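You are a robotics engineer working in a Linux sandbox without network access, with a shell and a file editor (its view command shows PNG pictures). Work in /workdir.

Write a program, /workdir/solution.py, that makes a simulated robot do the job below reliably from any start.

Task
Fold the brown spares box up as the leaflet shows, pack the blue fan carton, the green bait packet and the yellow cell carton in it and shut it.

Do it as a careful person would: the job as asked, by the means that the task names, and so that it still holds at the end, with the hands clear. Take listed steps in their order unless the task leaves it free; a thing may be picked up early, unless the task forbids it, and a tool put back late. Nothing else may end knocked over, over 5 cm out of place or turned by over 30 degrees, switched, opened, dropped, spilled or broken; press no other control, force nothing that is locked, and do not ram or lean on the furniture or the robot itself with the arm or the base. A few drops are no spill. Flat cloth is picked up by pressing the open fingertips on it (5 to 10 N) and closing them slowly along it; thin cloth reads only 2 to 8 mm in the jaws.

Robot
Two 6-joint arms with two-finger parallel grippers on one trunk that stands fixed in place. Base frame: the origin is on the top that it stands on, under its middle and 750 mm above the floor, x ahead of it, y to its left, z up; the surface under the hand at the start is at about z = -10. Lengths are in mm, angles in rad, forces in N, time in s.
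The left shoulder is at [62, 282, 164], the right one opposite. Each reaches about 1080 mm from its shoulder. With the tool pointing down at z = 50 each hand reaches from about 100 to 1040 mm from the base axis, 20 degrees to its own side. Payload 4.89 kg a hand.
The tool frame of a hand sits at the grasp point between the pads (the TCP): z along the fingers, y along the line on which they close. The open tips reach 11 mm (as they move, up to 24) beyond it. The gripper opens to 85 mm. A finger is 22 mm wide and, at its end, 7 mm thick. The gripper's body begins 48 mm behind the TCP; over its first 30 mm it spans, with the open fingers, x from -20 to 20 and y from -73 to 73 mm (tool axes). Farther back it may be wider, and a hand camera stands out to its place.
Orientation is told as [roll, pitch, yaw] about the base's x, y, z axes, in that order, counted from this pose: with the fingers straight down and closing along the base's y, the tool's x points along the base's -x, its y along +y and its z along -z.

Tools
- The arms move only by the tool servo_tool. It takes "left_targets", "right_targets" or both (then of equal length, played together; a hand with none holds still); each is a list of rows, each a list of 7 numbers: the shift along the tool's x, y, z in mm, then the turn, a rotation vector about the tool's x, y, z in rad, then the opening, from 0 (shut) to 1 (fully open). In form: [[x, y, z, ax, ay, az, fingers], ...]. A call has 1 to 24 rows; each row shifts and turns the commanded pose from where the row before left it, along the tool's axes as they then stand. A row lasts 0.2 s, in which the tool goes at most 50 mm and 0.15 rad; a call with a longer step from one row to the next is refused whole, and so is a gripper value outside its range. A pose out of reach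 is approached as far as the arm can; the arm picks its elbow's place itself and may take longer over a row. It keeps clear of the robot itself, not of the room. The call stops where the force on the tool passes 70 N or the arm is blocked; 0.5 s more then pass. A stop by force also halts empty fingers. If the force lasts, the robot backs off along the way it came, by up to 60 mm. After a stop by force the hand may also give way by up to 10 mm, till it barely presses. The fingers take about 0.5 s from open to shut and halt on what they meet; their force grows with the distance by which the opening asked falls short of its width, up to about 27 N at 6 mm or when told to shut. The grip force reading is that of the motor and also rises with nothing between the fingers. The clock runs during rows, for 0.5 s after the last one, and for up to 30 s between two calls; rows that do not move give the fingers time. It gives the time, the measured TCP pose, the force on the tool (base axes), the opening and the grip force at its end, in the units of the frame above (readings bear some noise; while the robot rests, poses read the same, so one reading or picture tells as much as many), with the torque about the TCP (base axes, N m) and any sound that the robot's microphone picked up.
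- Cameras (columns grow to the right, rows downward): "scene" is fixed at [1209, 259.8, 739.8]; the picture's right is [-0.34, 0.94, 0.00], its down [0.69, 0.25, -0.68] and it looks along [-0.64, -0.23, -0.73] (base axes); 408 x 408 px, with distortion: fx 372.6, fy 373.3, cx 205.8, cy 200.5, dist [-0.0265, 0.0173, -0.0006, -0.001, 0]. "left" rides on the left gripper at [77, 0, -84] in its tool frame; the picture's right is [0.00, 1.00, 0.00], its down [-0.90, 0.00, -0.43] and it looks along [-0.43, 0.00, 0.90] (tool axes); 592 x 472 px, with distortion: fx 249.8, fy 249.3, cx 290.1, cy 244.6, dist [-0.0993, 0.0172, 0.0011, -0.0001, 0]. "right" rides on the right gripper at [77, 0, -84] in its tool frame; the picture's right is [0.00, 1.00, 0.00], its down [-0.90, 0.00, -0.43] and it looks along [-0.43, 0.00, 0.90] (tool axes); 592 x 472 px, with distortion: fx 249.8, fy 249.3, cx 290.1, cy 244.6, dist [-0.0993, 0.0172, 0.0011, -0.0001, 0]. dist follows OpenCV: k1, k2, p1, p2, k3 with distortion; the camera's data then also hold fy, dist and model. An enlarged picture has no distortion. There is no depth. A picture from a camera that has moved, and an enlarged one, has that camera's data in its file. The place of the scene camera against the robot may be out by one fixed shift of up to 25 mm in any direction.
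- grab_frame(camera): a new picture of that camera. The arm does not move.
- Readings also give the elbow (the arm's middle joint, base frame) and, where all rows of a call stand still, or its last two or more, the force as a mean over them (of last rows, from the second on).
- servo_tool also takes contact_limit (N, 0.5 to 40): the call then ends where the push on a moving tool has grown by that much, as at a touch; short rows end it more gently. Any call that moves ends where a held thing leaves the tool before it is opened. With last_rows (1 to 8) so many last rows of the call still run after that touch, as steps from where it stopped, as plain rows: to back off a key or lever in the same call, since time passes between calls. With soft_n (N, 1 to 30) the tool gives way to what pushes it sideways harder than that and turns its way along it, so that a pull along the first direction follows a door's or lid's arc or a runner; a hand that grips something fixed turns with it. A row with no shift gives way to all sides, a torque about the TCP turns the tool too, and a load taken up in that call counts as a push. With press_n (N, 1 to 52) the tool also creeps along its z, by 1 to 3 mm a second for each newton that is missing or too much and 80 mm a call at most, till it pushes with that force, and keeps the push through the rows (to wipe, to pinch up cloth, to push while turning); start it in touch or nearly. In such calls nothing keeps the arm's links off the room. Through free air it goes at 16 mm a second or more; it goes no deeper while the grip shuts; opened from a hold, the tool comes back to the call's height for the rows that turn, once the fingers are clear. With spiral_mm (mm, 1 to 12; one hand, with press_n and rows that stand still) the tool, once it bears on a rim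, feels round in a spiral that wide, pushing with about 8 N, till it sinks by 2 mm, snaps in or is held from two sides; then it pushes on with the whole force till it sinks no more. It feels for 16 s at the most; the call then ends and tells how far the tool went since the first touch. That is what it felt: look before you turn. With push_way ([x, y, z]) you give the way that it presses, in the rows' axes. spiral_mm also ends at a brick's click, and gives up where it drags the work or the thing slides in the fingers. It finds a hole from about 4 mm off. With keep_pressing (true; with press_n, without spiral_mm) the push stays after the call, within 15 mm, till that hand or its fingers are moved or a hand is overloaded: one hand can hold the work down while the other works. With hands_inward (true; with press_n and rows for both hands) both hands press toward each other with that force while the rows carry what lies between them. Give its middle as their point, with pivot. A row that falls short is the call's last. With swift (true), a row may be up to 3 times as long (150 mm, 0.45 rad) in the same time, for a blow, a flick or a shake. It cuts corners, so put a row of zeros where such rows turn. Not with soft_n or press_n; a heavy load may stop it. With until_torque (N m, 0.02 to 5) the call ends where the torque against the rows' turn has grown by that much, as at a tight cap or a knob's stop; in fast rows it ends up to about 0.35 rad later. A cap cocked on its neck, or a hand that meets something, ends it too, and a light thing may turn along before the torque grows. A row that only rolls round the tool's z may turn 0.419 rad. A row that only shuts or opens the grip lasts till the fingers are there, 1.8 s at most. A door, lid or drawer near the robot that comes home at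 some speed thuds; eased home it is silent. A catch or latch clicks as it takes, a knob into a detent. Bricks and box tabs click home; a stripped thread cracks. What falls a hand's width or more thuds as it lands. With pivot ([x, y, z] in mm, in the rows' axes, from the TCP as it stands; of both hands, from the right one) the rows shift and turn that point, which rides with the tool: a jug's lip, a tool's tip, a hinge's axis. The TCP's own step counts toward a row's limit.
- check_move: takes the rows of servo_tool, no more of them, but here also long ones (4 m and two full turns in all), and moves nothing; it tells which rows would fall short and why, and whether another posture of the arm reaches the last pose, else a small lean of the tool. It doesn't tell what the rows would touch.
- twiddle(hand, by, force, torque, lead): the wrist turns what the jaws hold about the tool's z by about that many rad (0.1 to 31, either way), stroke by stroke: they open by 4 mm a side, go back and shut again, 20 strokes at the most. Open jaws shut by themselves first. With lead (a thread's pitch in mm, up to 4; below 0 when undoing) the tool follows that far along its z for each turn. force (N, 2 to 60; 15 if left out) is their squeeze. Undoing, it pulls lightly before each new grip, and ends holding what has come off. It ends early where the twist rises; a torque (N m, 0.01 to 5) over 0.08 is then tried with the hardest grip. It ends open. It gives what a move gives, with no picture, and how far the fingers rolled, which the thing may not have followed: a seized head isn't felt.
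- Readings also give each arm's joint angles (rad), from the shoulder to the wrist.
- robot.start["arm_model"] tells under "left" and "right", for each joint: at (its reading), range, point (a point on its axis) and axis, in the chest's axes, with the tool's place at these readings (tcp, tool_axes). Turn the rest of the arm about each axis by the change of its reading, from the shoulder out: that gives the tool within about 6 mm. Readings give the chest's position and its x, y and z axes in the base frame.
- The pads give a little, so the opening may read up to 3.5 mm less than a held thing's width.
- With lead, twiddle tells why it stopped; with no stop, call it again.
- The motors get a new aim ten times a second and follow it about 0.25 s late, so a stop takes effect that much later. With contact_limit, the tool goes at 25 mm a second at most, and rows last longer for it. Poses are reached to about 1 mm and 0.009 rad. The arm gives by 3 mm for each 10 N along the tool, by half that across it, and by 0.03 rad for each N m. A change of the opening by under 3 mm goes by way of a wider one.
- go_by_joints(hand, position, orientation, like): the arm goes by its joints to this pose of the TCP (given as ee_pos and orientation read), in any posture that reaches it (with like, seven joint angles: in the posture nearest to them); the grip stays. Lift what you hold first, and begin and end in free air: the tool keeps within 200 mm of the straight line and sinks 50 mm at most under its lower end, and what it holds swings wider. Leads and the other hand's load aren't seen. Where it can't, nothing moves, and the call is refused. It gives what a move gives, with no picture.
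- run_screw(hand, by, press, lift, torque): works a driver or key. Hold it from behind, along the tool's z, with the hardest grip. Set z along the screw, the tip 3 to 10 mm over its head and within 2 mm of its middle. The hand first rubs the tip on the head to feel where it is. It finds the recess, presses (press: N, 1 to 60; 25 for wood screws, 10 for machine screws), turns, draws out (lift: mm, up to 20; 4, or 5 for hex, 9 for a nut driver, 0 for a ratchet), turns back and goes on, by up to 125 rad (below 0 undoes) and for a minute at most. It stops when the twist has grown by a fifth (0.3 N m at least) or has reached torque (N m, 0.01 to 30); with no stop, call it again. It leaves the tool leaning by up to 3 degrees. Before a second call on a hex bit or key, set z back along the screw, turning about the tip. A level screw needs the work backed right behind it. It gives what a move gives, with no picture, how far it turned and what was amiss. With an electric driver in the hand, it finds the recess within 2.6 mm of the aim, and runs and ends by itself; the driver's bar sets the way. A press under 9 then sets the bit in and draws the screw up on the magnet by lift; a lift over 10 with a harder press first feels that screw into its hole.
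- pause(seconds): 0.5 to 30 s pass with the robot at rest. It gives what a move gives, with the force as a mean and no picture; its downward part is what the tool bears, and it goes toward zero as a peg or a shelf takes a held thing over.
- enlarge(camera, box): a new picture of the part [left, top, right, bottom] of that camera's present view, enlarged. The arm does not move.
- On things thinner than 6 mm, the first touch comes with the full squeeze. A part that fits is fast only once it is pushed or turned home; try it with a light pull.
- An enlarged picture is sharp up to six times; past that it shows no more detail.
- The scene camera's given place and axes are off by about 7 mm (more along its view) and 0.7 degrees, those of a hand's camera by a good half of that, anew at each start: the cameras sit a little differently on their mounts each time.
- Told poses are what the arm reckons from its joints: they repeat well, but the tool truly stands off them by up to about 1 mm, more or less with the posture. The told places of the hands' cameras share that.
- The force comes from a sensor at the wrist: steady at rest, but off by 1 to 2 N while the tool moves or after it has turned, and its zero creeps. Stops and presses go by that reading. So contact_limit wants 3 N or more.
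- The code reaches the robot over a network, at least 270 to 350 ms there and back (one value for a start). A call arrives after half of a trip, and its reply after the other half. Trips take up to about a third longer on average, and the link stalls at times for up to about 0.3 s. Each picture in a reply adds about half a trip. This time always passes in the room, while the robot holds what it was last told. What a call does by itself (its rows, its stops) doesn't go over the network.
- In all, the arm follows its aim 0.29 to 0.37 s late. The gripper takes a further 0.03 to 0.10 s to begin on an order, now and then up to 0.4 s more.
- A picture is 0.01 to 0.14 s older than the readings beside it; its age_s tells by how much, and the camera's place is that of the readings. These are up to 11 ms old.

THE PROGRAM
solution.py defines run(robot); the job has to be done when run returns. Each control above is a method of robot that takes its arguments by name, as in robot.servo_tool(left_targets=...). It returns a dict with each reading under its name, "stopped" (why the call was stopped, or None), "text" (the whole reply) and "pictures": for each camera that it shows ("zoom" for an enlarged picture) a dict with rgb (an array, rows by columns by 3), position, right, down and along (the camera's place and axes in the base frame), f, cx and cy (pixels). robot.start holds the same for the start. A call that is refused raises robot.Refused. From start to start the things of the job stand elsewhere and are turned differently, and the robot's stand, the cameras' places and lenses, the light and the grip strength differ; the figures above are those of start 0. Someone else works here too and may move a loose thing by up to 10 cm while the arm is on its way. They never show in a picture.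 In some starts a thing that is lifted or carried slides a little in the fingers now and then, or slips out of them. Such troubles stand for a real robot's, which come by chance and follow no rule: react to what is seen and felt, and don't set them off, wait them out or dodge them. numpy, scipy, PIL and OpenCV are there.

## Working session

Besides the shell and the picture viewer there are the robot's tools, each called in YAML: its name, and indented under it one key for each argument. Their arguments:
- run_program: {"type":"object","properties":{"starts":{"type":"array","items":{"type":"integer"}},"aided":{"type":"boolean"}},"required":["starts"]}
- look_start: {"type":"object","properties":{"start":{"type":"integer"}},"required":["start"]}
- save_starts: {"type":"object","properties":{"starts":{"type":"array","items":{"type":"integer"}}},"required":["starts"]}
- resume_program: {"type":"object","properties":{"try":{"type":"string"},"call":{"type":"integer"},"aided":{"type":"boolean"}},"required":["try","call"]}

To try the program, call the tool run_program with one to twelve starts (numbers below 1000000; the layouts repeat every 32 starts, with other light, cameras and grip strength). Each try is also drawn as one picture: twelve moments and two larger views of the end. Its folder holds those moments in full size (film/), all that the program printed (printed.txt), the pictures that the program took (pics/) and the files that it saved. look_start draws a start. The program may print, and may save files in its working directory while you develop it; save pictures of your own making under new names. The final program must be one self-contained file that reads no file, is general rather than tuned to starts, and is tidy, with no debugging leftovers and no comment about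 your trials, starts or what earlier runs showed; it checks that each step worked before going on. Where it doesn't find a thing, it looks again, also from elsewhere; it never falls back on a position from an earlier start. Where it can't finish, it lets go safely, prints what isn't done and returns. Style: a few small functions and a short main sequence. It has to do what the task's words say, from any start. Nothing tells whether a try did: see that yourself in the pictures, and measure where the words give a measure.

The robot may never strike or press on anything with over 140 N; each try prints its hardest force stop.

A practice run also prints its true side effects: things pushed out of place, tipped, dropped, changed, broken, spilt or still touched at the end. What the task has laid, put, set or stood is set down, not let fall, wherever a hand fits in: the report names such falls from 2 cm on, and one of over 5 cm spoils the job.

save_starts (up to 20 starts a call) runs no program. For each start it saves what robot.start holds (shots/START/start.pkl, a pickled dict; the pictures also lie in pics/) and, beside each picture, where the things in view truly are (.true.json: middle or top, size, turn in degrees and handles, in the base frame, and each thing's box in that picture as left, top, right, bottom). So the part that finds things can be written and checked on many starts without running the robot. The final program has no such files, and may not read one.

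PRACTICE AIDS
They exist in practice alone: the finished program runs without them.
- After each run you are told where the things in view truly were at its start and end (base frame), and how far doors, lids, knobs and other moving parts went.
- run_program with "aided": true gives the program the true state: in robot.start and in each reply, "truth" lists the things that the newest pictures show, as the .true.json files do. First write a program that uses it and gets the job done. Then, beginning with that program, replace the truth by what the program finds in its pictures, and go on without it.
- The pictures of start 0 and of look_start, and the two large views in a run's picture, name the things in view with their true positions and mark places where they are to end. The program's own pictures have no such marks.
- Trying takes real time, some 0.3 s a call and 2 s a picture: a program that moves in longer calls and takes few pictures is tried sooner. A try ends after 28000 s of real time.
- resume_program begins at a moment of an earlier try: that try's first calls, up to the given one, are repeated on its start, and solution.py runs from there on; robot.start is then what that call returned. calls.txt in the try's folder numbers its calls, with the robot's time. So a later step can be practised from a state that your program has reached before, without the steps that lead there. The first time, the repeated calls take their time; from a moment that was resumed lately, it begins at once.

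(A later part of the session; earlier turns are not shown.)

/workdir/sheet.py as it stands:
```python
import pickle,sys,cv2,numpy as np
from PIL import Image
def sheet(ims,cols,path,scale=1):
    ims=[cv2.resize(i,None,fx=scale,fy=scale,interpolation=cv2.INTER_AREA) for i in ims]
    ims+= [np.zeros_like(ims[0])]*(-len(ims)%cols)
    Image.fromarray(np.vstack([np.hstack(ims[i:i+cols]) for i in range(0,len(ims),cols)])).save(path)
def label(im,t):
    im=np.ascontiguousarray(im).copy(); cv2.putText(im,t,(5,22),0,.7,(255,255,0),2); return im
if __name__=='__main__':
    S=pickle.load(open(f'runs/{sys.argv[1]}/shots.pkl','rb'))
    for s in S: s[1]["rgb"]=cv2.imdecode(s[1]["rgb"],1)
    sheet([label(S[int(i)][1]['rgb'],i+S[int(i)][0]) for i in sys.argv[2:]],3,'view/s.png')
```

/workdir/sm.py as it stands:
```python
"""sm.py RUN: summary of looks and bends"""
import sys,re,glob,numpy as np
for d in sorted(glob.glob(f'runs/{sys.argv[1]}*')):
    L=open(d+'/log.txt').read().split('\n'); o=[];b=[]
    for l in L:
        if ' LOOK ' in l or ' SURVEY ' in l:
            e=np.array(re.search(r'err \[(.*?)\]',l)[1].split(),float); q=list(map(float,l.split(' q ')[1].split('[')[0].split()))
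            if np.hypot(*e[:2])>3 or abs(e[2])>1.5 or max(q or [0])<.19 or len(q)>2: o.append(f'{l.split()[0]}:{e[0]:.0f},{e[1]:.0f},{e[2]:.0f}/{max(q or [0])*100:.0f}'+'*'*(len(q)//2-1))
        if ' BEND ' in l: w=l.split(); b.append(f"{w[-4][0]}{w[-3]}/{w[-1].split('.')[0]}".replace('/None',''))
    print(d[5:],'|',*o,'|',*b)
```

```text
truly, parts that move: brown spares box lid flap turns from 90 (shut) to 0 (open) degrees: 0 at the start, 0 to 0 on the way, -0 at the end; brown spares box left lid wing turns from 90 (shut) to 0 (open) degrees: 0 at the start, 0 to 0.1 on the way, 0.1 at the end; brown spares box left side turns from 90 (shut) to 0 (open) degrees: -0 at the start, -0 to 0.3 on the way, 0.3 at the end; brown spares box left back ear turns from 90 (shut) to 0 (open) degrees: 0 at the start, 0 to 0.2 on the way, 0.2 at the end; brown spares box lid turns from 90 (shut) to 0 (open) degrees: -0 at the start, -0.2 to -0 on the way, -0 at the end; brown spares box left front ear turns from 90 (shut) to 0 (open) degrees: -0 at the start, -0 to 0.3 on the way, 0.3 at the end; brown spares box back wall turns from 90 (shut) to 0 (open) degrees: -0 at the start, -0 to 0.1 on the way, 0 at the end; brown spares box right lid wing turns from 90 (shut) to 0 (open) degrees: 0 at the start, 0 to 0 on the way, 0 at the end
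43 Could not fold up the first side: a move fell short: out of reach.
63 Could not fold up the first side: a move fell short: out of reach.
68 Not done: fold up the first side; turn the box by that side; fold up the second side and turn in the back ears; turn in the front ears and lock the front wall over them; set the back ears square, clear of the back wall; fold the lid's wings and flap; raise the back wall; pack the three things; shut the lid

start 18: the program ran to its end; ended at 979 s after 305 calls; force stops 0; side effects: none; picture: runs/051_start18/film.png
truly, at the start (base frame, mm): brown spares box middle [798.0, 29.0, -8.0], turned -151.0 degrees; blue fan carton middle [473.0, 50.0, 11.0], turned 168.0 degrees; brown spares box inside top [798.0, 27.0, -7.0], turned -151.0 degrees; green bait packet middle [460.0, -34.0, 11.0], turned 171.0 degrees; yellow cell carton middle [446.0, -118.0, 12.0], turned 174.0 degrees; box leaflet middle [634.0, -366.0, 123.0], turned 179.0 degrees; brown spares box inner wall middle [731.0, 147.0, -8.0], turned to 0.0 degrees (shut 90.0, open 0.0); brown spares box wall top middle [744.0, 125.0, -8.0], turned to -0.0 degrees (shut 90.0, open 0.0); brown spares box right lid wing middle [798.0, -162.0, -8.0], turned to 0.0 degrees (shut 90.0, open 0.0); brown spares box front wall middle [756.0, 102.0, -8.0], turned to -0.0 degrees (shut 90.0, open 0.0); brown spares box right back ear middle [748.0, -95.0, -8.0], turned to 0.0 degrees (shut 90.0, open 0.0); brown spares box left front ear middle [846.0, 155.0, -8.0], turned to -0.0 degrees (shut 90.0, open 0.0); brown spares box right front ear middle [664.0, 53.0, -8.0], turned to -0.0 degrees (shut 90.0, open 0.0); brown spares box right side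 middle [707.0, -22.0, -8.0], turned to -0.0 degrees (shut 90.0, open 0.0); brown spares box lid middle [878.0, -113.0, -8.0], turned to -0.0 degrees (shut 90.0, open 0.0); brown spares box lid flap middle [914.0, -178.0, -8.0], turned to 0.0 degrees (shut 90.0, open 0.0)
truly, at the end (base frame, mm): brown spares box middle [729.0, 126.0, -8.0], turned -20.0 degrees; blue fan carton middle [691.0, 123.0, 2.0], turned 159.0 degrees; brown spares box inside top [729.0, 127.0, -7.0], turned -20.0 degrees; green bait packet middle [765.0, 142.0, 2.0], turned 69.0 degrees; yellow cell carton middle [755.0, 94.0, 3.0], turned 70.0 degrees; brown spares box wall top middle [709.0, 71.0, 37.0], turned to 86.6 degrees (shut 90.0, open 0.0); brown spares box back wall middle [750.0, 184.0, 14.0], turned to 87.2 degrees (shut 90.0, open 0.0); brown spares box lid middle [731.0, 132.0, 37.0], turned to 92.4 degrees (shut 90.0, open 0.0); brown spares box lid flap middle [711.0, 78.0, 19.0], turned to 86.7 degrees (shut 90.0, open 0.0); brown spares box front wall middle [707.0, 68.0, 14.0], turned to 89.4 degrees (shut 90.0, open 0.0); brown spares box left back ear middle [696.0, 200.0, 14.0], turned to 89.3 degrees (shut 90.0, open 0.0); brown spares box right back ear middle [802.0, 161.0, 14.0], turned to 89.4 degrees (shut 90.0, open 0.0); brown spares box inner wall middle [710.0, 74.0, 15.0], turned to 92.8 degrees (shut 90.0, open 0.0); brown spares box left lid wing middle [660.0, 156.0, 21.0], turned to 97.4 degrees (shut 90.0, open 0.0); brown spares box right lid wing middle [800.0, 104.0, 21.0], turned to 97.5 degrees (shut 90.0, open 0.0); brown spares box left side middle [652.0, 154.0, 14.0], turned to 89.5 degrees (shut 90.0, open 0.0)
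truly, parts that move: brown spares box inner wall turns from 90 (shut) to 0 (open) degrees: 0 at the start, 0 to 109 on the way, 92.8 at the end; brown spares box wall top turns from 90 (shut) to 0 (open) degrees: -0 at the start, -0 to 98.1 on the way, 86.6 at the end; brown spares box right lid wing turns from 90 (shut) to 0 (open) degrees: 0 at the start, 0 to 164.7 on the way, 97.5 at the end; brown spares box front wall turns from 90 (shut) to 0 (open) degrees: -0 at the start, -0.1 to 90.5 on the way, 89.4 at the end; brown spares box right back ear turns from 90 (shut) to 0 (open) degrees: 0 at the start, -42.2 to 161.3 on the way, 89.4 at the end; brown spares box left front ear turns from 90 (shut) to 0 (open) degrees: -0 at the start, -30.5 to 136 on the way, 89.6 at the end; brown spares box right front ear turns from 90 (shut) to 0 (open) degrees: -0 at the start, -42.2 to 136.1 on the way, 89.6 at the end; brown spares box right side turns from 90 (shut) to 0 (open) degrees: -0 at the start, -0 to 150 on the way, 89.7 at the end
305 The box is folded, packed and shut.

start 30: the program ran to its end; ended at 912 s after 283 calls; force stops 0; side effects: none; picture: runs/051_start30/film.png
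truly, at the start (base frame, mm): brown spares box middle [750.0, -50.0, -8.0], turned -17.0 degrees; blue fan carton middle [437.0, 0.0, 11.0], turned 1.0 degrees; brown spares box inside top [751.0, -48.0, -7.0], turned -17.0 degrees; green bait packet middle [431.0, 85.0, 11.0], turned 4.0 degrees; yellow cell carton middle [425.0, 170.0, 12.0], turned 8.0 degrees; box leaflet middle [697.0, -368.0, 123.0], turned -169.0 degrees; brown spares box inner wall middle [711.0, -179.0, -8.0], turned to 0.0 degrees (shut 90.0, open 0.0); brown spares box wall top middle [718.0, -155.0, -8.0], turned to -0.0 degrees (shut 90.0, open 0.0); brown spares box front wall middle [726.0, -130.0, -8.0], turned to -0.0 degrees (shut 90.0, open 0.0); brown spares box left front ear middle [625.0, -102.0, -8.0], turned to -0.0 degrees (shut 90.0, open 0.0); brown spares box right front ear middle [824.0, -163.0, -8.0], turned to -0.0 degrees (shut 90.0, open 0.0); narrow parts board middle [431.0, 85.0, -4.0], turned 4.0 degrees; brown spares box left side middle [651.0, -19.0, -8.0], turned to -0.0 degrees (shut 90.0, open 0.0); brown spares box left lid wing middle [709.0, 136.0, -8.0], turned to 0.0 degrees (shut 90.0, open 0.0); brown spares box right side middle [850.0, -80.0, -8.0], turned to -0.0 degrees (shut 90.0, open 0.0); brown spares box left back ear middle [675.0, 61.0, -8.0], turned to 0.0 degrees (shut 90.0, open 0.0)
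truly, at the end (base frame, mm): brown spares box middle [729.0, 127.0, -8.0], turned -19.0 degrees; blue fan carton middle [691.0, 125.0, 2.0], turned -20.0 degrees; brown spares box inside top [729.0, 128.0, -7.0], turned -19.0 degrees; green bait packet middle [763.0, 146.0, 2.0], turned -109.0 degrees; yellow cell carton middle [757.0, 96.0, 3.0], turned -109.0 degrees; brown spares box wall top middle [710.0, 71.0, 37.0], turned to 87.0 degrees (shut 90.0, open 0.0); brown spares box back wall middle [749.0, 186.0, 14.0], turned to 87.2 degrees (shut 90.0, open 0.0); brown spares box lid middle [731.0, 133.0, 37.0], turned to 92.4 degrees (shut 90.0, open 0.0); brown spares box lid flap middle [712.0, 79.0, 19.0], turned to 86.9 degrees (shut 90.0, open 0.0); brown spares box front wall middle [708.0, 68.0, 14.0], turned to 89.3 degrees (shut 90.0, open 0.0); brown spares box left back ear middle [695.0, 200.0, 14.0], turned to 89.4 degrees (shut 90.0, open 0.0); brown spares box right back ear middle [801.0, 163.0, 14.0], turned to 89.4 degrees (shut 90.0, open 0.0); brown spares box inner wall middle [711.0, 75.0, 15.0], turned to 92.2 degrees (shut 90.0, open 0.0); brown spares box left lid wing middle [659.0, 155.0, 21.0], turned to 96.3 degrees (shut 90.0, open 0.0); brown spares box right lid wing middle [801.0, 106.0, 21.0], turned to 96.5 degrees (shut 90.0, open 0.0); brown spares box left side middle [652.0, 153.0, 14.0], turned to 90.0 degrees (shut 90.0, open 0.0)
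truly, parts that move: brown spares box inner wall turns from 90 (shut) to 0 (open) degrees: 0 at the start, 0 to 108.6 on the way, 92.2 at the end; brown spares box wall top turns from 90 (shut) to 0 (open) degrees: -0 at the start, -0 to 97.9 on the way, 87 at the end; brown spares box front wall turns from 90 (shut) to 0 (open) degrees: -0 at the start, -0.1 to 90.5 on the way, 89.3 at the end; brown spares box left front ear turns from 90 (shut) to 0 (open) degrees: -0 at the start, -44.8 to 134.8 on the way, 89.6 at the end; brown spares box right front ear turns from 90 (shut) to 0 (open) degrees: -0 at the start, -34.8 to 137.2 on the way, 89.6 at the end; brown spares box left side turns from 90 (shut) to 0 (open) degrees: -0 at the start, -0 to 150.6 on the way, 90 at the end; brown spares box left lid wing turns from 90 (shut) to 0 (open) degrees: 0 at the start, 0 to 162.9 on the way, 96.3 at the end; brown spares box right side turns from 90 (shut) to 0 (open) degrees: -0 at the start, -0 to 148.2 on the way, 89.8 at the end
283 The box is folded, packed and shut.

start 10: the program ran to its end; ended at 709 s after 221 calls; force stops 0; side effects: none; picture: runs/051_start10/film.png
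truly, at the start (base frame, mm): brown spares box middle [747.0, 51.0, -8.0], turned -95.0 degrees; blue fan carton middle [427.0, -75.0, 11.0], turned -35.0 degrees; brown spares box inside top [749.0, 51.0, -7.0], turned -95.0 degrees; green bait packet middle [472.0, -2.0, 11.0], turned -31.0 degrees; yellow cell carton middle [516.0, 71.0, 12.0], turned -28.0 degrees; box leaflet middle [720.0, -331.0, 123.0], turned 168.0 degrees; brown spares box left front ear middle [671.0, 162.0, -8.0], turned to -0.0 degrees (shut 90.0, open 0.0); brown spares box left side middle [757.0, 154.0, -8.0], turned to -0.0 degrees (shut 90.0, open 0.0); narrow parts board middle [472.0, -2.0, -4.0], turned -31.0 degrees; brown spares box right front ear middle [651.0, -45.0, -8.0], turned to -0.0 degrees (shut 90.0, open 0.0); brown spares box inner wall middle [612.0, 63.0, -8.0], turned to 0.0 degrees (shut 90.0, open 0.0); brown spares box wall top middle [638.0, 61.0, -8.0], turned to -0.0 degrees (shut 90.0, open 0.0); brown spares box front wall middle [663.0, 59.0, -8.0], turned to -0.0 degrees (shut 90.0, open 0.0); brown spares box left back ear middle [840.0, 146.0, -8.0], turned to 0.0 degrees (shut 90.0, open 0.0); brown spares box right side middle [737.0, -53.0, -8.0], turned to -0.0 degrees (shut 90.0, open 0.0)
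truly, at the end (base frame, mm): brown spares box middle [748.0, 169.0, -8.0], turned -22.0 degrees; blue fan carton middle [411.0, -93.0, 11.0], turned -42.0 degrees; brown spares box inside top [749.0, 170.0, -7.0], turned -22.0 degrees; green bait packet middle [464.0, -27.0, 11.0], turned -39.0 degrees; yellow cell carton middle [517.0, 39.0, 12.0], turned -36.0 degrees; brown spares box left lid wing middle [723.0, 357.0, -12.0], turned to 0.0 degrees (shut 90.0, open 0.0); brown spares box left back ear middle [719.0, 257.0, 14.0], turned to 60.1 degrees (shut 90.0, open 0.0); brown spares box left side middle [672.0, 199.0, 14.0], turned to 88.9 degrees (shut 90.0, open 0.0); brown spares box lid middle [809.0, 320.0, -12.0], turned to -1.4 degrees (shut 90.0, open 0.0); brown spares box back wall middle [779.0, 247.0, -9.0], turned to -1.2 degrees (shut 90.0, open 0.0); brown spares box left front ear middle [675.0, 129.0, 15.0], turned to 78.2 degrees (shut 90.0, open 0.0); brown spares box lid flap middle [836.0, 390.0, -15.0], turned to -0.0 degrees (shut 90.0, open 0.0); brown spares box right back ear middle [832.0, 212.0, 16.0], turned to 58.8 degrees (shut 90.0, open 0.0); brown spares box inner wall middle [713.0, 80.0, 33.0], turned to 6.7 degrees (shut 90.0, open 0.0); brown spares box front wall middle [718.0, 91.0, -2.0], turned to 17.1 degrees (shut 90.0, open 0.0); brown spares box wall top middle [710.0, 72.0, 9.0], turned to 85.5 degrees (shut 90.0, open 0.0)
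truly, parts that move: brown spares box left front ear turns from 90 (shut) to 0 (open) degrees: -0 at the start, -50.1 to 135.6 on the way, 78.2 at the end; brown spares box left side turns from 90 (shut) to 0 (open) degrees: -0 at the start, -0 to 152 on the way, 88.9 at the end; brown spares box right front ear turns from 90 (shut) to 0 (open) degrees: -0 at the start, -29.1 to 135.3 on the way, 78.1 at the end; brown spares box inner wall turns from 90 (shut) to 0 (open) degrees: 0 at the start, -30.8 to 111.3 on the way, 6.7 at the end; brown spares box wall top turns from 90 (shut) to 0 (open) degrees: -0 at the start, -0 to 151.6 on the way, 85.5 at the end; brown spares box front wall turns from 90 (shut) to 0 (open) degrees: -0 at the start, -0.1 to 90.5 on the way, 17.1 at the end; brown spares box left back ear turns from 90 (shut) to 0 (open) degrees: 0 at the start, -50.1 to 106.1 on the way, 60.1 at the end; brown spares box right side turns from 90 (shut) to 0 (open) degrees: -0 at the start, -0 to 146.9 on the way, 86.1 at the end
158 Could not turn in the front ears and lock the front wall over them: the tabs of the front wall do not click home.
215 Could not turn in the front ears and lock the front wall over them: the tabs of the front wall do not click home.
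221 Not done: turn in the front ears and lock the front wall over them; set the back ears square, clear of the back wall; fold the lid's wings and flap; raise the back wall; pack the three things; shut the lid

start 12: the program ran to its end; ended at 922 s after 296 calls; force stops 0; side effects: none; picture: runs/051_start12/film.png
truly, at the start (base frame, mm): brown spares box middle [794.0, 37.0, -8.0], turned 88.0 degrees; blue fan carton middle [313.0, -1.0, 11.0], turned -60.0 degrees; brown spares box inside top [792.0, 37.0, -7.0], turned 88.0 degrees; green bait packet middle [384.0, 46.0, 11.0], turned -57.0 degrees; yellow cell carton middle [456.0, 92.0, 12.0], turned -54.0 degrees; brown spares box left lid wing middle [625.0, -51.0, -8.0], turned to 0.0 degrees (shut 90.0, open 0.0); brown spares box right lid wing middle [631.0, 136.0, -8.0], turned to 0.0 degrees (shut 90.0, open 0.0); brown spares box left back ear middle [707.0, -64.0, -8.0], turned to 0.0 degrees (shut 90.0, open 0.0); brown spares box right back ear middle [714.0, 144.0, -8.0], turned to 0.0 degrees (shut 90.0, open 0.0); brown spares box lid flap middle [556.0, 45.0, -8.0], turned to 0.0 degrees (shut 90.0, open 0.0); brown spares box lid middle [631.0, 42.0, -8.0], turned to -0.0 degrees (shut 90.0, open 0.0); narrow parts board middle [384.0, 46.0, -4.0], turned -57.0 degrees; brown spares box back wall middle [710.0, 40.0, -8.0], turned to -0.0 degrees (shut 90.0, open 0.0); brown spares box right side middle [798.0, 141.0, -8.0], turned to -0.0 degrees (shut 90.0, open 0.0); box leaflet middle [840.0, -264.0, 123.0], turned -159.0 degrees; brown spares box left side middle [790.0, -67.0, -8.0], turned to -0.0 degrees (shut 90.0, open 0.0)
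truly, at the end (base frame, mm): brown spares box middle [726.0, 126.0, -8.0], turned -19.0 degrees; blue fan carton middle [691.0, 123.0, 2.0], turned -110.0 degrees; brown spares box inside top [726.0, 127.0, -7.0], turned -19.0 degrees; green bait packet middle [760.0, 144.0, 2.0], turned -109.0 degrees; yellow cell carton middle [754.0, 94.0, 3.0], turned -109.0 degrees; brown spares box wall top middle [706.0, 70.0, 37.0], turned to 85.7 degrees (shut 90.0, open 0.0); brown spares box back wall middle [746.0, 185.0, 14.0], turned to 87.2 degrees (shut 90.0, open 0.0); brown spares box lid middle [728.0, 132.0, 37.0], turned to 92.4 degrees (shut 90.0, open 0.0); brown spares box lid flap middle [709.0, 78.0, 19.0], turned to 85.6 degrees (shut 90.0, open 0.0); brown spares box front wall middle [705.0, 67.0, 14.0], turned to 89.4 degrees (shut 90.0, open 0.0); brown spares box inner wall middle [708.0, 73.0, 15.0], turned to 94.8 degrees (shut 90.0, open 0.0); brown spares box left back ear middle [692.0, 199.0, 14.0], turned to 89.4 degrees (shut 90.0, open 0.0); brown spares box right back ear middle [798.0, 162.0, 14.0], turned to 89.4 degrees (shut 90.0, open 0.0); brown spares box left lid wing middle [656.0, 154.0, 21.0], turned to 97.7 degrees (shut 90.0, open 0.0); brown spares box right lid wing middle [798.0, 105.0, 21.0], turned to 97.1 degrees (shut 90.0, open 0.0); brown spares box left side middle [649.0, 152.0, 14.0], turned to 89.9 degrees (shut 90.0, open 0.0)
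truly, parts that move: brown spares box left lid wing turns from 90 (shut) to 0 (open) degrees: 0 at the start, 0 to 165 on the way, 97.7 at the end; brown spares box right lid wing turns from 90 (shut) to 0 (open) degrees: 0 at the start, 0 to 164 on the way, 97.1 at the end; brown spares box left back ear turns from 90 (shut) to 0 (open) degrees: 0 at the start, -49.3 to 157.5 on the way, 89.4 at the end; brown spares box right back ear turns from 90 (shut) to 0 (open) degrees: 0 at the start, -44.7 to 158.3 on the way, 89.4 at the end; brown spares box lid flap turns from 90 (shut) to 0 (open) degrees: 0 at the start, 0 to 105 on the way, 85.6 at the end; brown spares box lid turns from 90 (shut) to 0 (open) degrees: -0 at the start, -0.5 to 92.4 on the way, 92.4 at the end; brown spares box back wall turns from 90 (shut) to 0 (open) degrees: -0 at the start, -0.2 to 90.6 on the way, 87.2 at the end; brown spares box right side turns from 90 (shut) to 0 (open) degrees: -0 at the start, -0 to 150.6 on the way, 89.8 at the end
296 The box is folded, packed and shut.

start 31: the program ran to its end; ended at 464 s after 142 calls; force stops 1, the hardest at 89 N; side effects: none; picture: runs/051_start31/film.png
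truly, at the start (base frame, mm): brown spares box middle [796.0, 11.0, -8.0], turned 85.0 degrees; blue fan carton middle [403.0, -12.0, 11.0], turned 138.0 degrees; brown spares box inside top [794.0, 11.0, -7.0], turned 85.0 degrees; green bait packet middle [349.0, -78.0, 11.0], turned 141.0 degrees; yellow cell carton middle [296.0, -144.0, 12.0], turned 145.0 degrees; brown spares box right lid wing middle [639.0, 120.0, -8.0], turned to 0.0 degrees (shut 90.0, open 0.0); brown spares box right back ear middle [722.0, 122.0, -8.0], turned to 0.0 degrees (shut 90.0, open 0.0); box leaflet middle [726.0, -260.0, 123.0], turned 169.0 degrees; brown spares box right side middle [806.0, 115.0, -8.0], turned to -0.0 degrees (shut 90.0, open 0.0); brown spares box lid middle [633.0, 26.0, -8.0], turned to -0.0 degrees (shut 90.0, open 0.0); brown spares box back wall middle [712.0, 19.0, -8.0], turned to -0.0 degrees (shut 90.0, open 0.0); brown spares box lid flap middle [559.0, 33.0, -8.0], turned to 0.0 degrees (shut 90.0, open 0.0); brown spares box right front ear middle [892.0, 106.0, -8.0], turned to -0.0 degrees (shut 90.0, open 0.0); brown spares box left lid wing middle [622.0, -66.0, -8.0], turned to 0.0 degrees (shut 90.0, open 0.0); brown spares box left back ear middle [703.0, -85.0, -8.0], turned to 0.0 degrees (shut 90.0, open 0.0); brown spares box front wall middle [880.0, 3.0, -8.0], turned to -0.0 degrees (shut 90.0, open 0.0)
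truly, at the end (base frame, mm): brown spares box middle [558.0, 505.0, -705.0], turned -28.0 degrees; blue fan carton middle [403.0, -12.0, 11.0], turned 138.0 degrees; brown spares box inside top [557.0, 503.0, -707.0], turned -28.0 degrees; green bait packet middle [349.0, -78.0, 11.0], turned 141.0 degrees; yellow cell carton middle [296.0, -144.0, 12.0], turned 145.0 degrees
truly, parts that move: brown spares box right lid wing turns from 90 (shut) to 0 (open) degrees: 0 at the start, 0 to 0.1 on the way, 0.1 at the end; brown spares box right back ear turns from 90 (shut) to 0 (open) degrees: 0 at the start, -43.7 to 108.8 on the way, 61.9 at the end; brown spares box right side turns from 90 (shut) to 0 (open) degrees: -0 at the start, -0 to 150.4 on the way, 85.9 at the end; brown spares box lid turns from 90 (shut) to 0 (open) degrees: -0 at the start, -0.4 to 0.1 on the way, -0.4 at the end; brown spares box back wall turns from 90 (shut) to 0 (open) degrees: -0 at the start, -0.3 to 1.1 on the way, 0.1 at the end; brown spares box lid flap turns from 90 (shut) to 0 (open) degrees: 0 at the start, 0 to 0 on the way, -0 at the end; brown spares box right front ear turns from 90 (shut) to 0 (open) degrees: -0 at the start, -43.8 to 135.9 on the way, 78.7 at the end; brown spares box left lid wing turns from 90 (shut) to 0 (open) degrees: 0 at the start, 0 to 0.1 on the way, 0 at the end
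131 Could not turn in the front ears and lock the front wall over them: the left front ear does not stay folded.
137 Could not turn in the front ears and lock the front wall over them: a move fell short: stopped in row 18 (right hand): the force on the tool passed its limit at 89 N (the readings are from after the stop); the commanded pose is now the measured one.
142 Not done: turn in the front ears and lock the front wall over them; set the back ears square, clear of the back wall; fold the lid's wings and flap; raise the back wall; pack the three things; shut the lid

start 45: the program ran to its end; ended at 957 s after 311 calls; force stops 0; side effects: none; picture: runs/051_start45/film.png
truly, at the start (base frame, mm): brown spares box middle [740.0, 63.0, -8.0], turned -81.0 degrees; blue fan carton middle [395.0, -109.0, 11.0], turned -108.0 degrees; brown spares box inside top [741.0, 63.0, -7.0], turned -81.0 degrees; green bait packet middle [477.0, -130.0, 11.0], turned -104.0 degrees; yellow cell carton middle [560.0, -151.0, 12.0], turned -101.0 degrees; box leaflet middle [695.0, -344.0, 123.0], turned 177.0 degrees; brown spares box left side middle [723.0, 166.0, -8.0], turned to -0.0 degrees (shut 90.0, open 0.0); brown spares box left front ear middle [637.0, 152.0, -8.0], turned to -0.0 degrees (shut 90.0, open 0.0); brown spares box left back ear middle [806.0, 179.0, -8.0], turned to 0.0 degrees (shut 90.0, open 0.0); brown spares box front wall middle [657.0, 49.0, -8.0], turned to -0.0 degrees (shut 90.0, open 0.0); brown spares box wall top middle [631.0, 45.0, -8.0], turned to -0.0 degrees (shut 90.0, open 0.0); brown spares box inner wall middle [606.0, 41.0, -8.0], turned to 0.0 degrees (shut 90.0, open 0.0); narrow parts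 board middle [477.0, -130.0, -4.0], turned -104.0 degrees; brown spares box back wall middle [823.0, 76.0, -8.0], turned to -0.0 degrees (shut 90.0, open 0.0); brown spares box left lid wing middle [889.0, 182.0, -8.0], turned to 0.0 degrees (shut 90.0, open 0.0); brown spares box lid middle [901.0, 89.0, -8.0], turned to -0.0 degrees (shut 90.0, open 0.0)
truly, at the end (base frame, mm): brown spares box middle [734.0, 125.0, -8.0], turned -19.0 degrees; blue fan carton middle [697.0, 122.0, 2.0], turned -110.0 degrees; brown spares box inside top [735.0, 126.0, -7.0], turned -19.0 degrees; green bait packet middle [771.0, 141.0, 2.0], turned -110.0 degrees; yellow cell carton middle [763.0, 95.0, 3.0], turned 70.0 degrees; brown spares box wall top middle [715.0, 69.0, 37.0], turned to 83.7 degrees (shut 90.0, open 0.0); brown spares box back wall middle [755.0, 184.0, 14.0], turned to 87.2 degrees (shut 90.0, open 0.0); brown spares box lid middle [736.0, 131.0, 37.0], turned to 92.3 degrees (shut 90.0, open 0.0); brown spares box lid flap middle [717.0, 77.0, 19.0], turned to 85.9 degrees (shut 90.0, open 0.0); brown spares box front wall middle [714.0, 66.0, 14.0], turned to 89.5 degrees (shut 90.0, open 0.0); brown spares box right back ear middle [806.0, 161.0, 14.0], turned to 89.4 degrees (shut 90.0, open 0.0); brown spares box inner wall middle [716.0, 72.0, 15.0], turned to 96.6 degrees (shut 90.0, open 0.0); brown spares box left back ear middle [700.0, 198.0, 14.0], turned to 89.4 degrees (shut 90.0, open 0.0); brown spares box right lid wing middle [806.0, 104.0, 21.0], turned to 96.7 degrees (shut 90.0, open 0.0); brown spares box left lid wing middle [665.0, 153.0, 21.0], turned to 96.1 degrees (shut 90.0, open 0.0); brown spares box right side middle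 [811.0, 98.0, 14.0], turned to 89.6 degrees (shut 90.0, open 0.0)
truly, parts that move: brown spares box left side turns from 90 (shut) to 0 (open) degrees: -0 at the start, -0 to 150.9 on the way, 89.8 at the end; brown spares box left front ear turns from 90 (shut) to 0 (open) degrees: -0 at the start, -45.9 to 135.2 on the way, 89.6 at the end; brown spares box left back ear turns from 90 (shut) to 0 (open) degrees: 0 at the start, -45.8 to 156.8 on the way, 89.4 at the end; brown spares box front wall turns from 90 (shut) to 0 (open) degrees: -0 at the start, -0.1 to 90.5 on the way, 89.5 at the end; brown spares box wall top turns from 90 (shut) to 0 (open) degrees: -0 at the start, -0 to 97.9 on the way, 83.7 at the end; brown spares box inner wall turns from 90 (shut) to 0 (open) degrees: 0 at the start, -1.1 to 109.5 on the way, 96.6 at the end; brown spares box back wall turns from 90 (shut) to 0 (open) degrees: -0 at the start, -0.4 to 90.7 on the way, 87.2 at the end; brown spares box left lid wing turns from 90 (shut) to 0 (open) degrees: 0 at the start, 0 to 162.7 on the way, 96.1 at the end
311 The box is folded, packed and shut.

start 19: the program ran to its end; ended at 933 s after 303 calls; force stops 0; side effects: none; picture: runs/051_start19/film.png
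truly, at the start (base frame, mm): brown spares box middle [726.0, -6.0, -8.0], turned -102.0 degrees; blue fan carton middle [398.0, -107.0, 11.0], turned 12.0 degrees; brown spares box inside top [728.0, -6.0, -7.0], turned -102.0 degrees; green bait packet middle [376.0, -25.0, 11.0], turned 15.0 degrees; yellow cell carton middle [354.0, 57.0, 12.0], turned 18.0 degrees; box leaflet middle [690.0, -352.0, 123.0], turned -160.0 degrees; brown spares box left front ear middle [663.0, 114.0, -8.0], turned to -0.0 degrees (shut 90.0, open 0.0); brown spares box right side middle [704.0, -108.0, -8.0], turned to -0.0 degrees (shut 90.0, open 0.0); brown spares box right front ear middle [619.0, -89.0, -8.0], turned to -0.0 degrees (shut 90.0, open 0.0); brown spares box left side middle [748.0, 96.0, -8.0], turned to -0.0 degrees (shut 90.0, open 0.0); brown spares box right back ear middle [786.0, -125.0, -8.0], turned to 0.0 degrees (shut 90.0, open 0.0); brown spares box inner wall middle [593.0, 23.0, -8.0], turned to 0.0 degrees (shut 90.0, open 0.0); brown spares box wall top middle [618.0, 17.0, -8.0], turned to -0.0 degrees (shut 90.0, open 0.0); brown spares box front wall middle [643.0, 12.0, -8.0], turned to -0.0 degrees (shut 90.0, open 0.0); brown spares box left back ear middle [830.0, 78.0, -8.0], turned to 0.0 degrees (shut 90.0, open 0.0); brown spares box right lid wing middle [868.0, -133.0, -8.0], turned to 0.0 degrees (shut 90.0, open 0.0)
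truly, at the end (base frame, mm): brown spares box middle [734.0, 128.0, -8.0], turned -20.0 degrees; blue fan carton middle [694.0, 128.0, 2.0], turned -20.0 degrees; brown spares box inside top [735.0, 130.0, -7.0], turned -20.0 degrees; green bait packet middle [771.0, 149.0, 2.0], turned -110.0 degrees; yellow cell carton middle [762.0, 101.0, 3.0], turned -109.0 degrees; brown spares box wall top middle [714.0, 73.0, 37.0], turned to 85.4 degrees (shut 90.0, open 0.0); brown spares box back wall middle [756.0, 187.0, 14.0], turned to 87.2 degrees (shut 90.0, open 0.0); brown spares box lid middle [737.0, 135.0, 37.0], turned to 92.3 degrees (shut 90.0, open 0.0); brown spares box left back ear middle [702.0, 203.0, 14.0], turned to 89.4 degrees (shut 90.0, open 0.0); brown spares box lid flap middle [717.0, 81.0, 19.0], turned to 86.9 degrees (shut 90.0, open 0.0); brown spares box front wall middle [713.0, 70.0, 14.0], turned to 89.4 degrees (shut 90.0, open 0.0); brown spares box right back ear middle [807.0, 164.0, 14.0], turned to 89.4 degrees (shut 90.0, open 0.0); brown spares box inner wall middle [715.0, 77.0, 15.0], turned to 93.9 degrees (shut 90.0, open 0.0); brown spares box left lid wing middle [665.0, 158.0, 21.0], turned to 96.9 degrees (shut 90.0, open 0.0); brown spares box right lid wing middle [806.0, 107.0, 21.0], turned to 96.9 degrees (shut 90.0, open 0.0); brown spares box left side middle [657.0, 156.0, 14.0], turned to 89.7 degrees (shut 90.0, open 0.0)
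truly, parts that move: brown spares box left front ear turns from 90 (shut) to 0 (open) degrees: -0 at the start, -44.5 to 135.5 on the way, 89.6 at the end; brown spares box right side turns from 90 (shut) to 0 (open) degrees: -0 at the start, -0 to 149.4 on the way, 89.6 at the end; brown spares box right front ear turns from 90 (shut) to 0 (open) degrees: -0 at the start, -39.6 to 137 on the way, 89.6 at the end; brown spares box left side turns from 90 (shut) to 0 (open) degrees: -0 at the start, -0 to 150.6 on the way, 89.7 at the end; brown spares box right back ear turns from 90 (shut) to 0 (open) degrees: 0 at the start, -39.6 to 158.1 on the way, 89.4 at the end; brown spares box inner wall turns from 90 (shut) to 0 (open) degrees: 0 at the start, 0 to 109.4 on the way, 93.9 at the end; brown spares box wall top turns from 90 (shut) to 0 (open) degrees: -0 at the start, -0 to 98.1 on the way, 85.4 at the end; brown spares box front wall turns from 90 (shut) to 0 (open) degrees: -0 at the start, -0 to 90.5 on the way, 89.4 at the end
303 The box is folded, packed and shut.
```

```bash
cd /workdir; python sm.py 051 | cut -c1-260; echo; grep -B3 -A1 -m1 'PRINT' runs/051_start8/log.txt | cut -c1-150; echo; sed -n '/^131 PRINT/,$p' runs/051_start31/log.txt | cut -c1-130 | head -16; echo;  sed -n '/roll_front/,/^146/p' runs/051_start10/log.txt | cut -c1-110; grep -n 'yel=' runs/051_start10/log.txt | cut -c1-170 | tail -n +2
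```

```text
051_start10 | 48:-1,1,-0/40 98:0,-0,0/23* 171:-0,-3,0/24* | s93/89 s109/86 e89/59 e91/60 e83/78 e99/78
051_start12 | 48:-0,-2,-0/40 99:1,-2,-1/33* 142:0,-1,-1/34* 166:1,-0,-0/36* 199:3,-2,0/28* | s95/89 s107/89 e89/62 e89/62 e81/78 e83/78 e97/92 e97/92 w117/97 w95/98 f57/54 l89/92
051_start18 | 57:-2,-1,0/37 107:-1,0,0/29* 149:2,-0,1/30* 173:-0,0,0/30* 206:-1,1,-0/30* | s101/87 s87/88 e89/61 e91/61 e97/79 e83/78 e99/94 e99/92 w97/98 w103/98 f55/54 l89/92
051_start19 | 57:2,-1,0/37 107:0,-1,0/28* 149:0,-1,0/30* 173:3,1,1/31* 206:0,-1,1/29* 211:4,-0,-0/24 | s95/88 s107/88 e89/61 e89/61 e83/79 e79/78 e97/92 e99/91 w117/97 w95/97 f55/54 l97/92
051_start3 | 55:-1,2,-0/40 105:-0,0,0/32* 166:-1,1,0/33* 190:-1,1,0/34* 223:-1,1,-0/28* | s105/86 s105/88 e91/59 e91/61 e83/78 e83/79 e95/91 e97/93 w121/100 w95/98 f55/54 l89/92
051_start30 | 29:-0,-1,-0/17 47:-0,-2,-0/37 84:1,-2,0/22* 129:1,1,-0/31* 153:1,0,0/34* 186:1,0,0/26* | s105/89 s107/87 e89/60 e91/61 e83/79 e81/78 e95/92 e95/92 w97/97 w103/97 f55/54 l97/92
051_start31 | 48:1,-1,0/39 99:0,-2,-0/31* | s93/88 s105/90 e89/62 e89/61 e97/78 e3/77 e3/79 e3/79
051_start4 | 49:0,1,-0/38 100:-0,-1,-0/27* 144:-0,-0,0/31** | s101/86 s105/90 e91/61 e89/61 e91/77 e3/79 e3/80 e3/80 e3/80 e-1/80 e-1/80
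051_start45 | 48:0,-2,0/36 98:1,-2,-0/31* 140:1,-1,-0/35* 164:1,-0,-0/36* 197:-0,-1,-0/27* 271:3,-1,-0/28 288:3,-1,-0/27 | s95/89 s113/88 e91/62 e91/61 e81/78 e79/78 e97/93 e99/91 w117/97 w95/97 f57/54 l89/92
051_start8 | |

42 fold_over l(38.9 0.2 80.4) g0 F1 rbe=-18 rs=88 rfe=-18
  ! 43 ['left hand out of reach, approached as far as the arm can: row 3 (row 3: joint 3 at its end (1 is at the should']
43 hover l(920.2 181.1 146.8) g0 F1
43 PRINT ('Could not fold up the first side: a move fell short: out of reach.',)
  ! 44 ['left hand out of reach, approached as far as the arm can: row 2 (row 2: joint 3 at its end (1 is at the should']

131 PRINT ('Could not turn in the front ears and lock the front wall over them: the left front ear does not stay folded.',)
132 withdraw l(-3.1 32.7 170.0) g0 F4 box=(728,130,-21,0)
133 hover l(560.7 399.2 251.6) g85 F0
134 withdraw r(2.5 -85.0 179.4) g85 F4
135 park r(559.3 47.5 340.5) g85 F3
136 hover r(381.1 -400.9 339.3) g85 F1
  ! 137 ['stopped in row 18 (right hand): the force on the tool passed its limit at 89 N (the readings are from after th']
137 fold_front r(-21.4 -217.6 201.8) g85 F1 box=(765,315,16,91)
137 PRINT ('Could not turn in the front ears and lock the front wall over them: a move fell short: stopped in row 18 (right hand):
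  ! 138 ['heard: thud, thud']
138 withdraw l(-256.8 192.3 251.3) g85 F1 box=(558,505,-28,180)
139 hover l(560.0 400.2 250.3) g85 F0
140 withdraw r(-21.3 -218.0 206.7) g85 F1
141 park r(559.4 -67.9 341.0) g85 F1
142 hover r(379.6 -400.2 341.6) g85 F1
142 PRINT ("Not done: turn in the front ears and lock the front wall over them; set the back ears square, clear of the back wall; 

120 roll_front_over r(108.9 -0.1 1.7) g0 F4 iw=1 wt=17 fw=0
123 roll_front_over r(-21.9 0.2 48.4) g0 F9 lfe=93 rfe=96 iw=8 wt=86 fw=87 rs=88
124 lock_front r(1.1 -40.6 46.7) g0 F7 lfe=90 ls=89 rfe=92 iw=6 wt=90 fw=90
125 lock_front r(1.0 -44.6 46.7) g18 F6 rfe=89 wt=97 fw=78 rs=90
126 lock_front r(0.4 -57.1 46.3) g48 F6 iw=9
127 lock_front r(0.0 -58.3 40.2) g49 F6 fw=76
128 lock_front r(0.4 -45.8 39.2) g33 F5 iw=7 wt=92 fw=88
129 lock_front r(0.4 -45.3 34.1) g35 F6 iw=12 wt=98
130 lock_front r(0.5 -45.6 28.5) g32 F7 iw=26
  ! 131 ['stopped in row 2 (right hand): the held thing left the tool; the commanded pose is now the measured 
132 lock_front r(0.6 -50.2 22.9) g28 F5 iw=44 wt=96 fw=90 box=(729,126,-20,0)
133 lock_front r(0.5 -56.1 21.9) g17 F4 iw=75 wt=88 fw=88 bw=2
134 lock_front r(0.0 -57.4 24.5) g30 F3 iw=66 wt=82
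135 lock_front r(0.6 -59.7 20.8) g9 F6 iw=110 wt=71 fw=90
136 lock_front r(0.6 -57.9 23.4) g30 F2 iw=108
137 lock_front r(0.6 -57.9 59.8) g0 F1
138 lock_front r(0.2 -57.9 49.3) g0 F21
139 lock_front r(0.3 -58.4 72.0) g0 F2
140 lock_front r(0.4 -51.8 23.8) g46 F2
141 lock_front r(0.3 -59.5 19.5) g9 F7 iw=111 wt=69
142 lock_front r(0.2 -57.4 23.3) g30 F2 iw=109
143 lock_front r(0.2 -57.5 59.9) g0 F1
144 lock_front r(-0.1 -57.7 49.1) g0 F22
145 lock_front r(0.5 -57.6 72.1) g0 F1
146 lock_front r(-0.1 -52.1 22.6) g45 F2
177 roll_front_over r(105.8 0.9 2.2) g0 F5
180 roll_front_over r(-25.3 0.8 48.5) g0 F10 lfe=88 ls=90 rfe=88 iw=60 wt=62 fw=53 rs=90
181 lock_front r(1.1 -37.2 47.8) g0 F9 lfe=92 rfe=92 iw=62 wt=59 fw=55
182 lock_front r(0.6 -45.2 45.3) g19 F3 lfe=88 rfe=88
183 lock_front r(0.5 -59.8 43.8) g47 F2 lfe=85 rfe=82 iw=50 fw=41 rs=86
184 lock_front r(1.0 -60.9 42.5) g49 F11 rfe=84 iw=41 wt=81 fw=35 rs=89
185 lock_front r(1.5 -49.4 49.8) g36 F25 lfe=103 rfe=105 iw=17 wt=95 fw=59
186 lock_front r(1.5 -48.3 47.5) g36 F32 iw=13 wt=99
187 lock_front r(1.7 -48.5 46.6) g35 F39 iw=24 wt=90 box=(741,155,-20,0)
188 lock_front r(1.9 -46.2 46.1) g30 F44 lfe=98 rfe=100 iw=35 wt=82
189 lock_front r(2.3 -49.2 46.8) g0 F42 lfe=88 rfe=88 iw=75 wt=48 fw=54 rs=91
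190 lock_front r(2.6 -58.1 39.3) g36 F33 lfe=91 rfe=91 iw=49 wt=72 fw=52
  ! 191 ['stopped in row 4 (right hand): the held thing left the tool; the commanded pose is now the measured 
192 lock_front r(-0.3 -57.8 58.6) g0 F1 lfe=87 rfe=85 iw=47 wt=58 rs=87
193 lock_front r(-0.1 -57.6 46.8) g0 F19 rfe=87 iw=56 wt=66 fw=48 rs=90
194 lock_front r(-0.4 -58.3 70.8) g0 F1 rfe=84 iw=47 wt=58 rs=87
195 lock_front r(0.6 -56.2 34.6) g47 F27 lfe=85 iw=14 wt=106 fw=34 rs=90
196 lock_front r(1.1 -67.3 27.8) g21 F30 rfe=86 iw=-31 wt=152 fw=21 box=(741,157,-20,0)
197 lock_front r(-0.0 -58.0 23.8) g30 F3 lfe=95 rfe=95 iw=19 wt=128 fw=11 rs=87
198 lock_front r(-0.2 -57.7 23.2) g0 F2 lfe=101 ls=85 rfe=100 iw=30 rs=83
199 lock_front r(-0.1 -57.8 24.0) g30 F2 lfe=92 rfe=92 iw=27 wt=121 fw=9
200 lock_front r(-0.3 -58.2 59.8) g0 F2 lfe=78 rfe=78 iw=11 wt=96 fw=31
201 lock_front r(0.0 -60.1 44.6) g0 F16 lfe=87 ls=92 rfe=88 iw=18 wt=109 fw=25 rs=91
202 lock_front r(-0.4 -57.8 71.6) g0 F2 lfe=84 ls=90 rfe=80 iw=7 wt=86 fw=28 rs=87
203 lock_front r(-0.2 -52.3 23.4) g46 F3 lfe=90 rfe=90 iw=22 wt=123 fw=8
204 lock_front r(-0.0 -58.0 22.9) g0 F3 lfe=101 ls=85 rfe=100 iw=31 wt=128 fw=10 rs=83
205 lock_front r(0.1 -58.1 23.8) g30 F3 lfe=92 rfe=92 iw=26 wt=121
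206 lock_front r(-0.1 -58.1 59.2) g0 F2 lfe=78 rfe=78 iw=11 wt=97 fw=31
207 lock_front r(0.1 -59.5 45.0) g0 F16 lfe=87 ls=92 rfe=89 iw=18 wt=108 fw=25 rs=91
208 lock_front r(-0.4 -57.7 71.0) g0 F1 lfe=84 ls=90 rfe=80 iw=7 wt=86 fw=28 rs=87
209 lock_front r(-0.1 -52.5 23.9) g45 F3 lfe=90 rfe=90 iw=22 wt=123 fw=9
210 lock_front r(0.0 -58.1 24.0) g0 F1 lfe=101 ls=85 rfe=100 iw=30 wt=127 fw=11 rs=83
211 lock_front r(0.2 -58.1 24.3) g30 F3 lfe=90 rfe=90 iw=26 wt=120 fw=8
212 lock_front r(-0.3 -58.5 59.6) g0 F1 lfe=78 rfe=78 iw=10 wt=96 fw=31
213 lock_front r(-0.1 -59.6 45.0) g0 F15 lfe=87 ls=92 rfe=88 iw=18 wt=108 fw=25 rs=91
214 lock_front r(0.1 -57.9 71.8) g0 F2 lfe=84 ls=90 rfe=80 iw=7 wt=86 fw=28 rs=87
215 lock_front r(0.0 -52.7 24.0) g45 F3 lfe=91 rfe=91 iw=22 wt=123 fw=10
215 PRINT ('Could not turn in the front ears and lock the front wall over them: the tabs of the front wall do 
216 withdraw l(-7.5 5.6 168.2) g0 F2 lfe=79 rfe=80 iw=19 wt=113 fw=4 box=(747,166,-22,0)
217 hover l(560.0 400.1 250.0) g85 F1 rfe=78
218 withdraw r(-0.4 -52.8 24.4) g60 F1 iw=7 wt=87 fw=16 box=(748,169,-22,0)
219 withdraw r(-0.4 -52.2 171.8) g60 F1
220 park r(560.7 101.3 340.6) g60 F1
221 hover r(380.6 -400.3 339.9) g84 F1
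221 PRINT ("Not done: turn in the front ears and lock the front wall over them; set the back ears square, clea
END 1065 {'lfe': 79, 'ls': 90, 'rfe': 78, 'iw': 7, 'wt': 87, 'fw': 16, 'lbe': 61, 'rs': 87, 'box': (748, 169, 
48:53 slide l(-80.9 0.6 13.7) g3 F0 box=(754,88,-71,0) blu=(425,-79,11,-37,0) gre=(472,-8,11,-34,0) yel=(519,62,12,-30,0)
49:54 slide l(-81.8 0.6 13.5) g3 F1 box=(753,102,-59,0) blu=(423,-81,11,-38,0) gre=(470,-11,11,-34,0) yel=(518,59,12,-31,0)
50:55 slide l(-81.2 0.9 13.6) g3 F2 box=(745,114,-46,0) blu=(416,-88,11,-40,0) gre=(466,-19,11,-37,0) yel=(516,49,12,-33,0)
51:56 slide l(-81.0 -0.5 13.8) g3 F1 box=(740,123,-33,0) blu=(411,-93,11,-42,0) gre=(464,-27,11,-39,0) yel=(517,39,12,-36,0)
```

```bash
cd /workdir && ls runs/051_start31/film; sed -n 129,142p runs/051_start31/calls.txt | tr '\n' ';'; python - <<'E'
import glob,cv2,numpy as np
from sheet import sheet
from PIL import Image
F=sorted(glob.glob('runs/051_start31/film/*'))
sheet([cv2.resize(np.array(Image.open(f).convert('RGB')),(480,400)) for f in F[-4:]],4,'view/s.png')
E
```

```text
00_0s.png
01_30s.png
02_50s.png
03_77s.png
04_96s.png
05_138s.png
06_168s.png
07_213s.png
08_251s.png
09_318s.png
10_379s.png
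11_464s.png
129 428.2 s servo_tool;130 429.9 s servo_tool;131 430.4 s grab_frame;132 434.4 s servo_tool;133 439.3 s servo_tool;134 441.3 s servo_tool;135 444.1 s servo_tool;136 448.9 s servo_tool;137 453.3 s servo_tool;138 454.5 s servo_tool;139 456.2 s servo_tool;140 457.4 s servo_tool;141 459.7 s servo_tool;142 463.7 s servo_tool;
```

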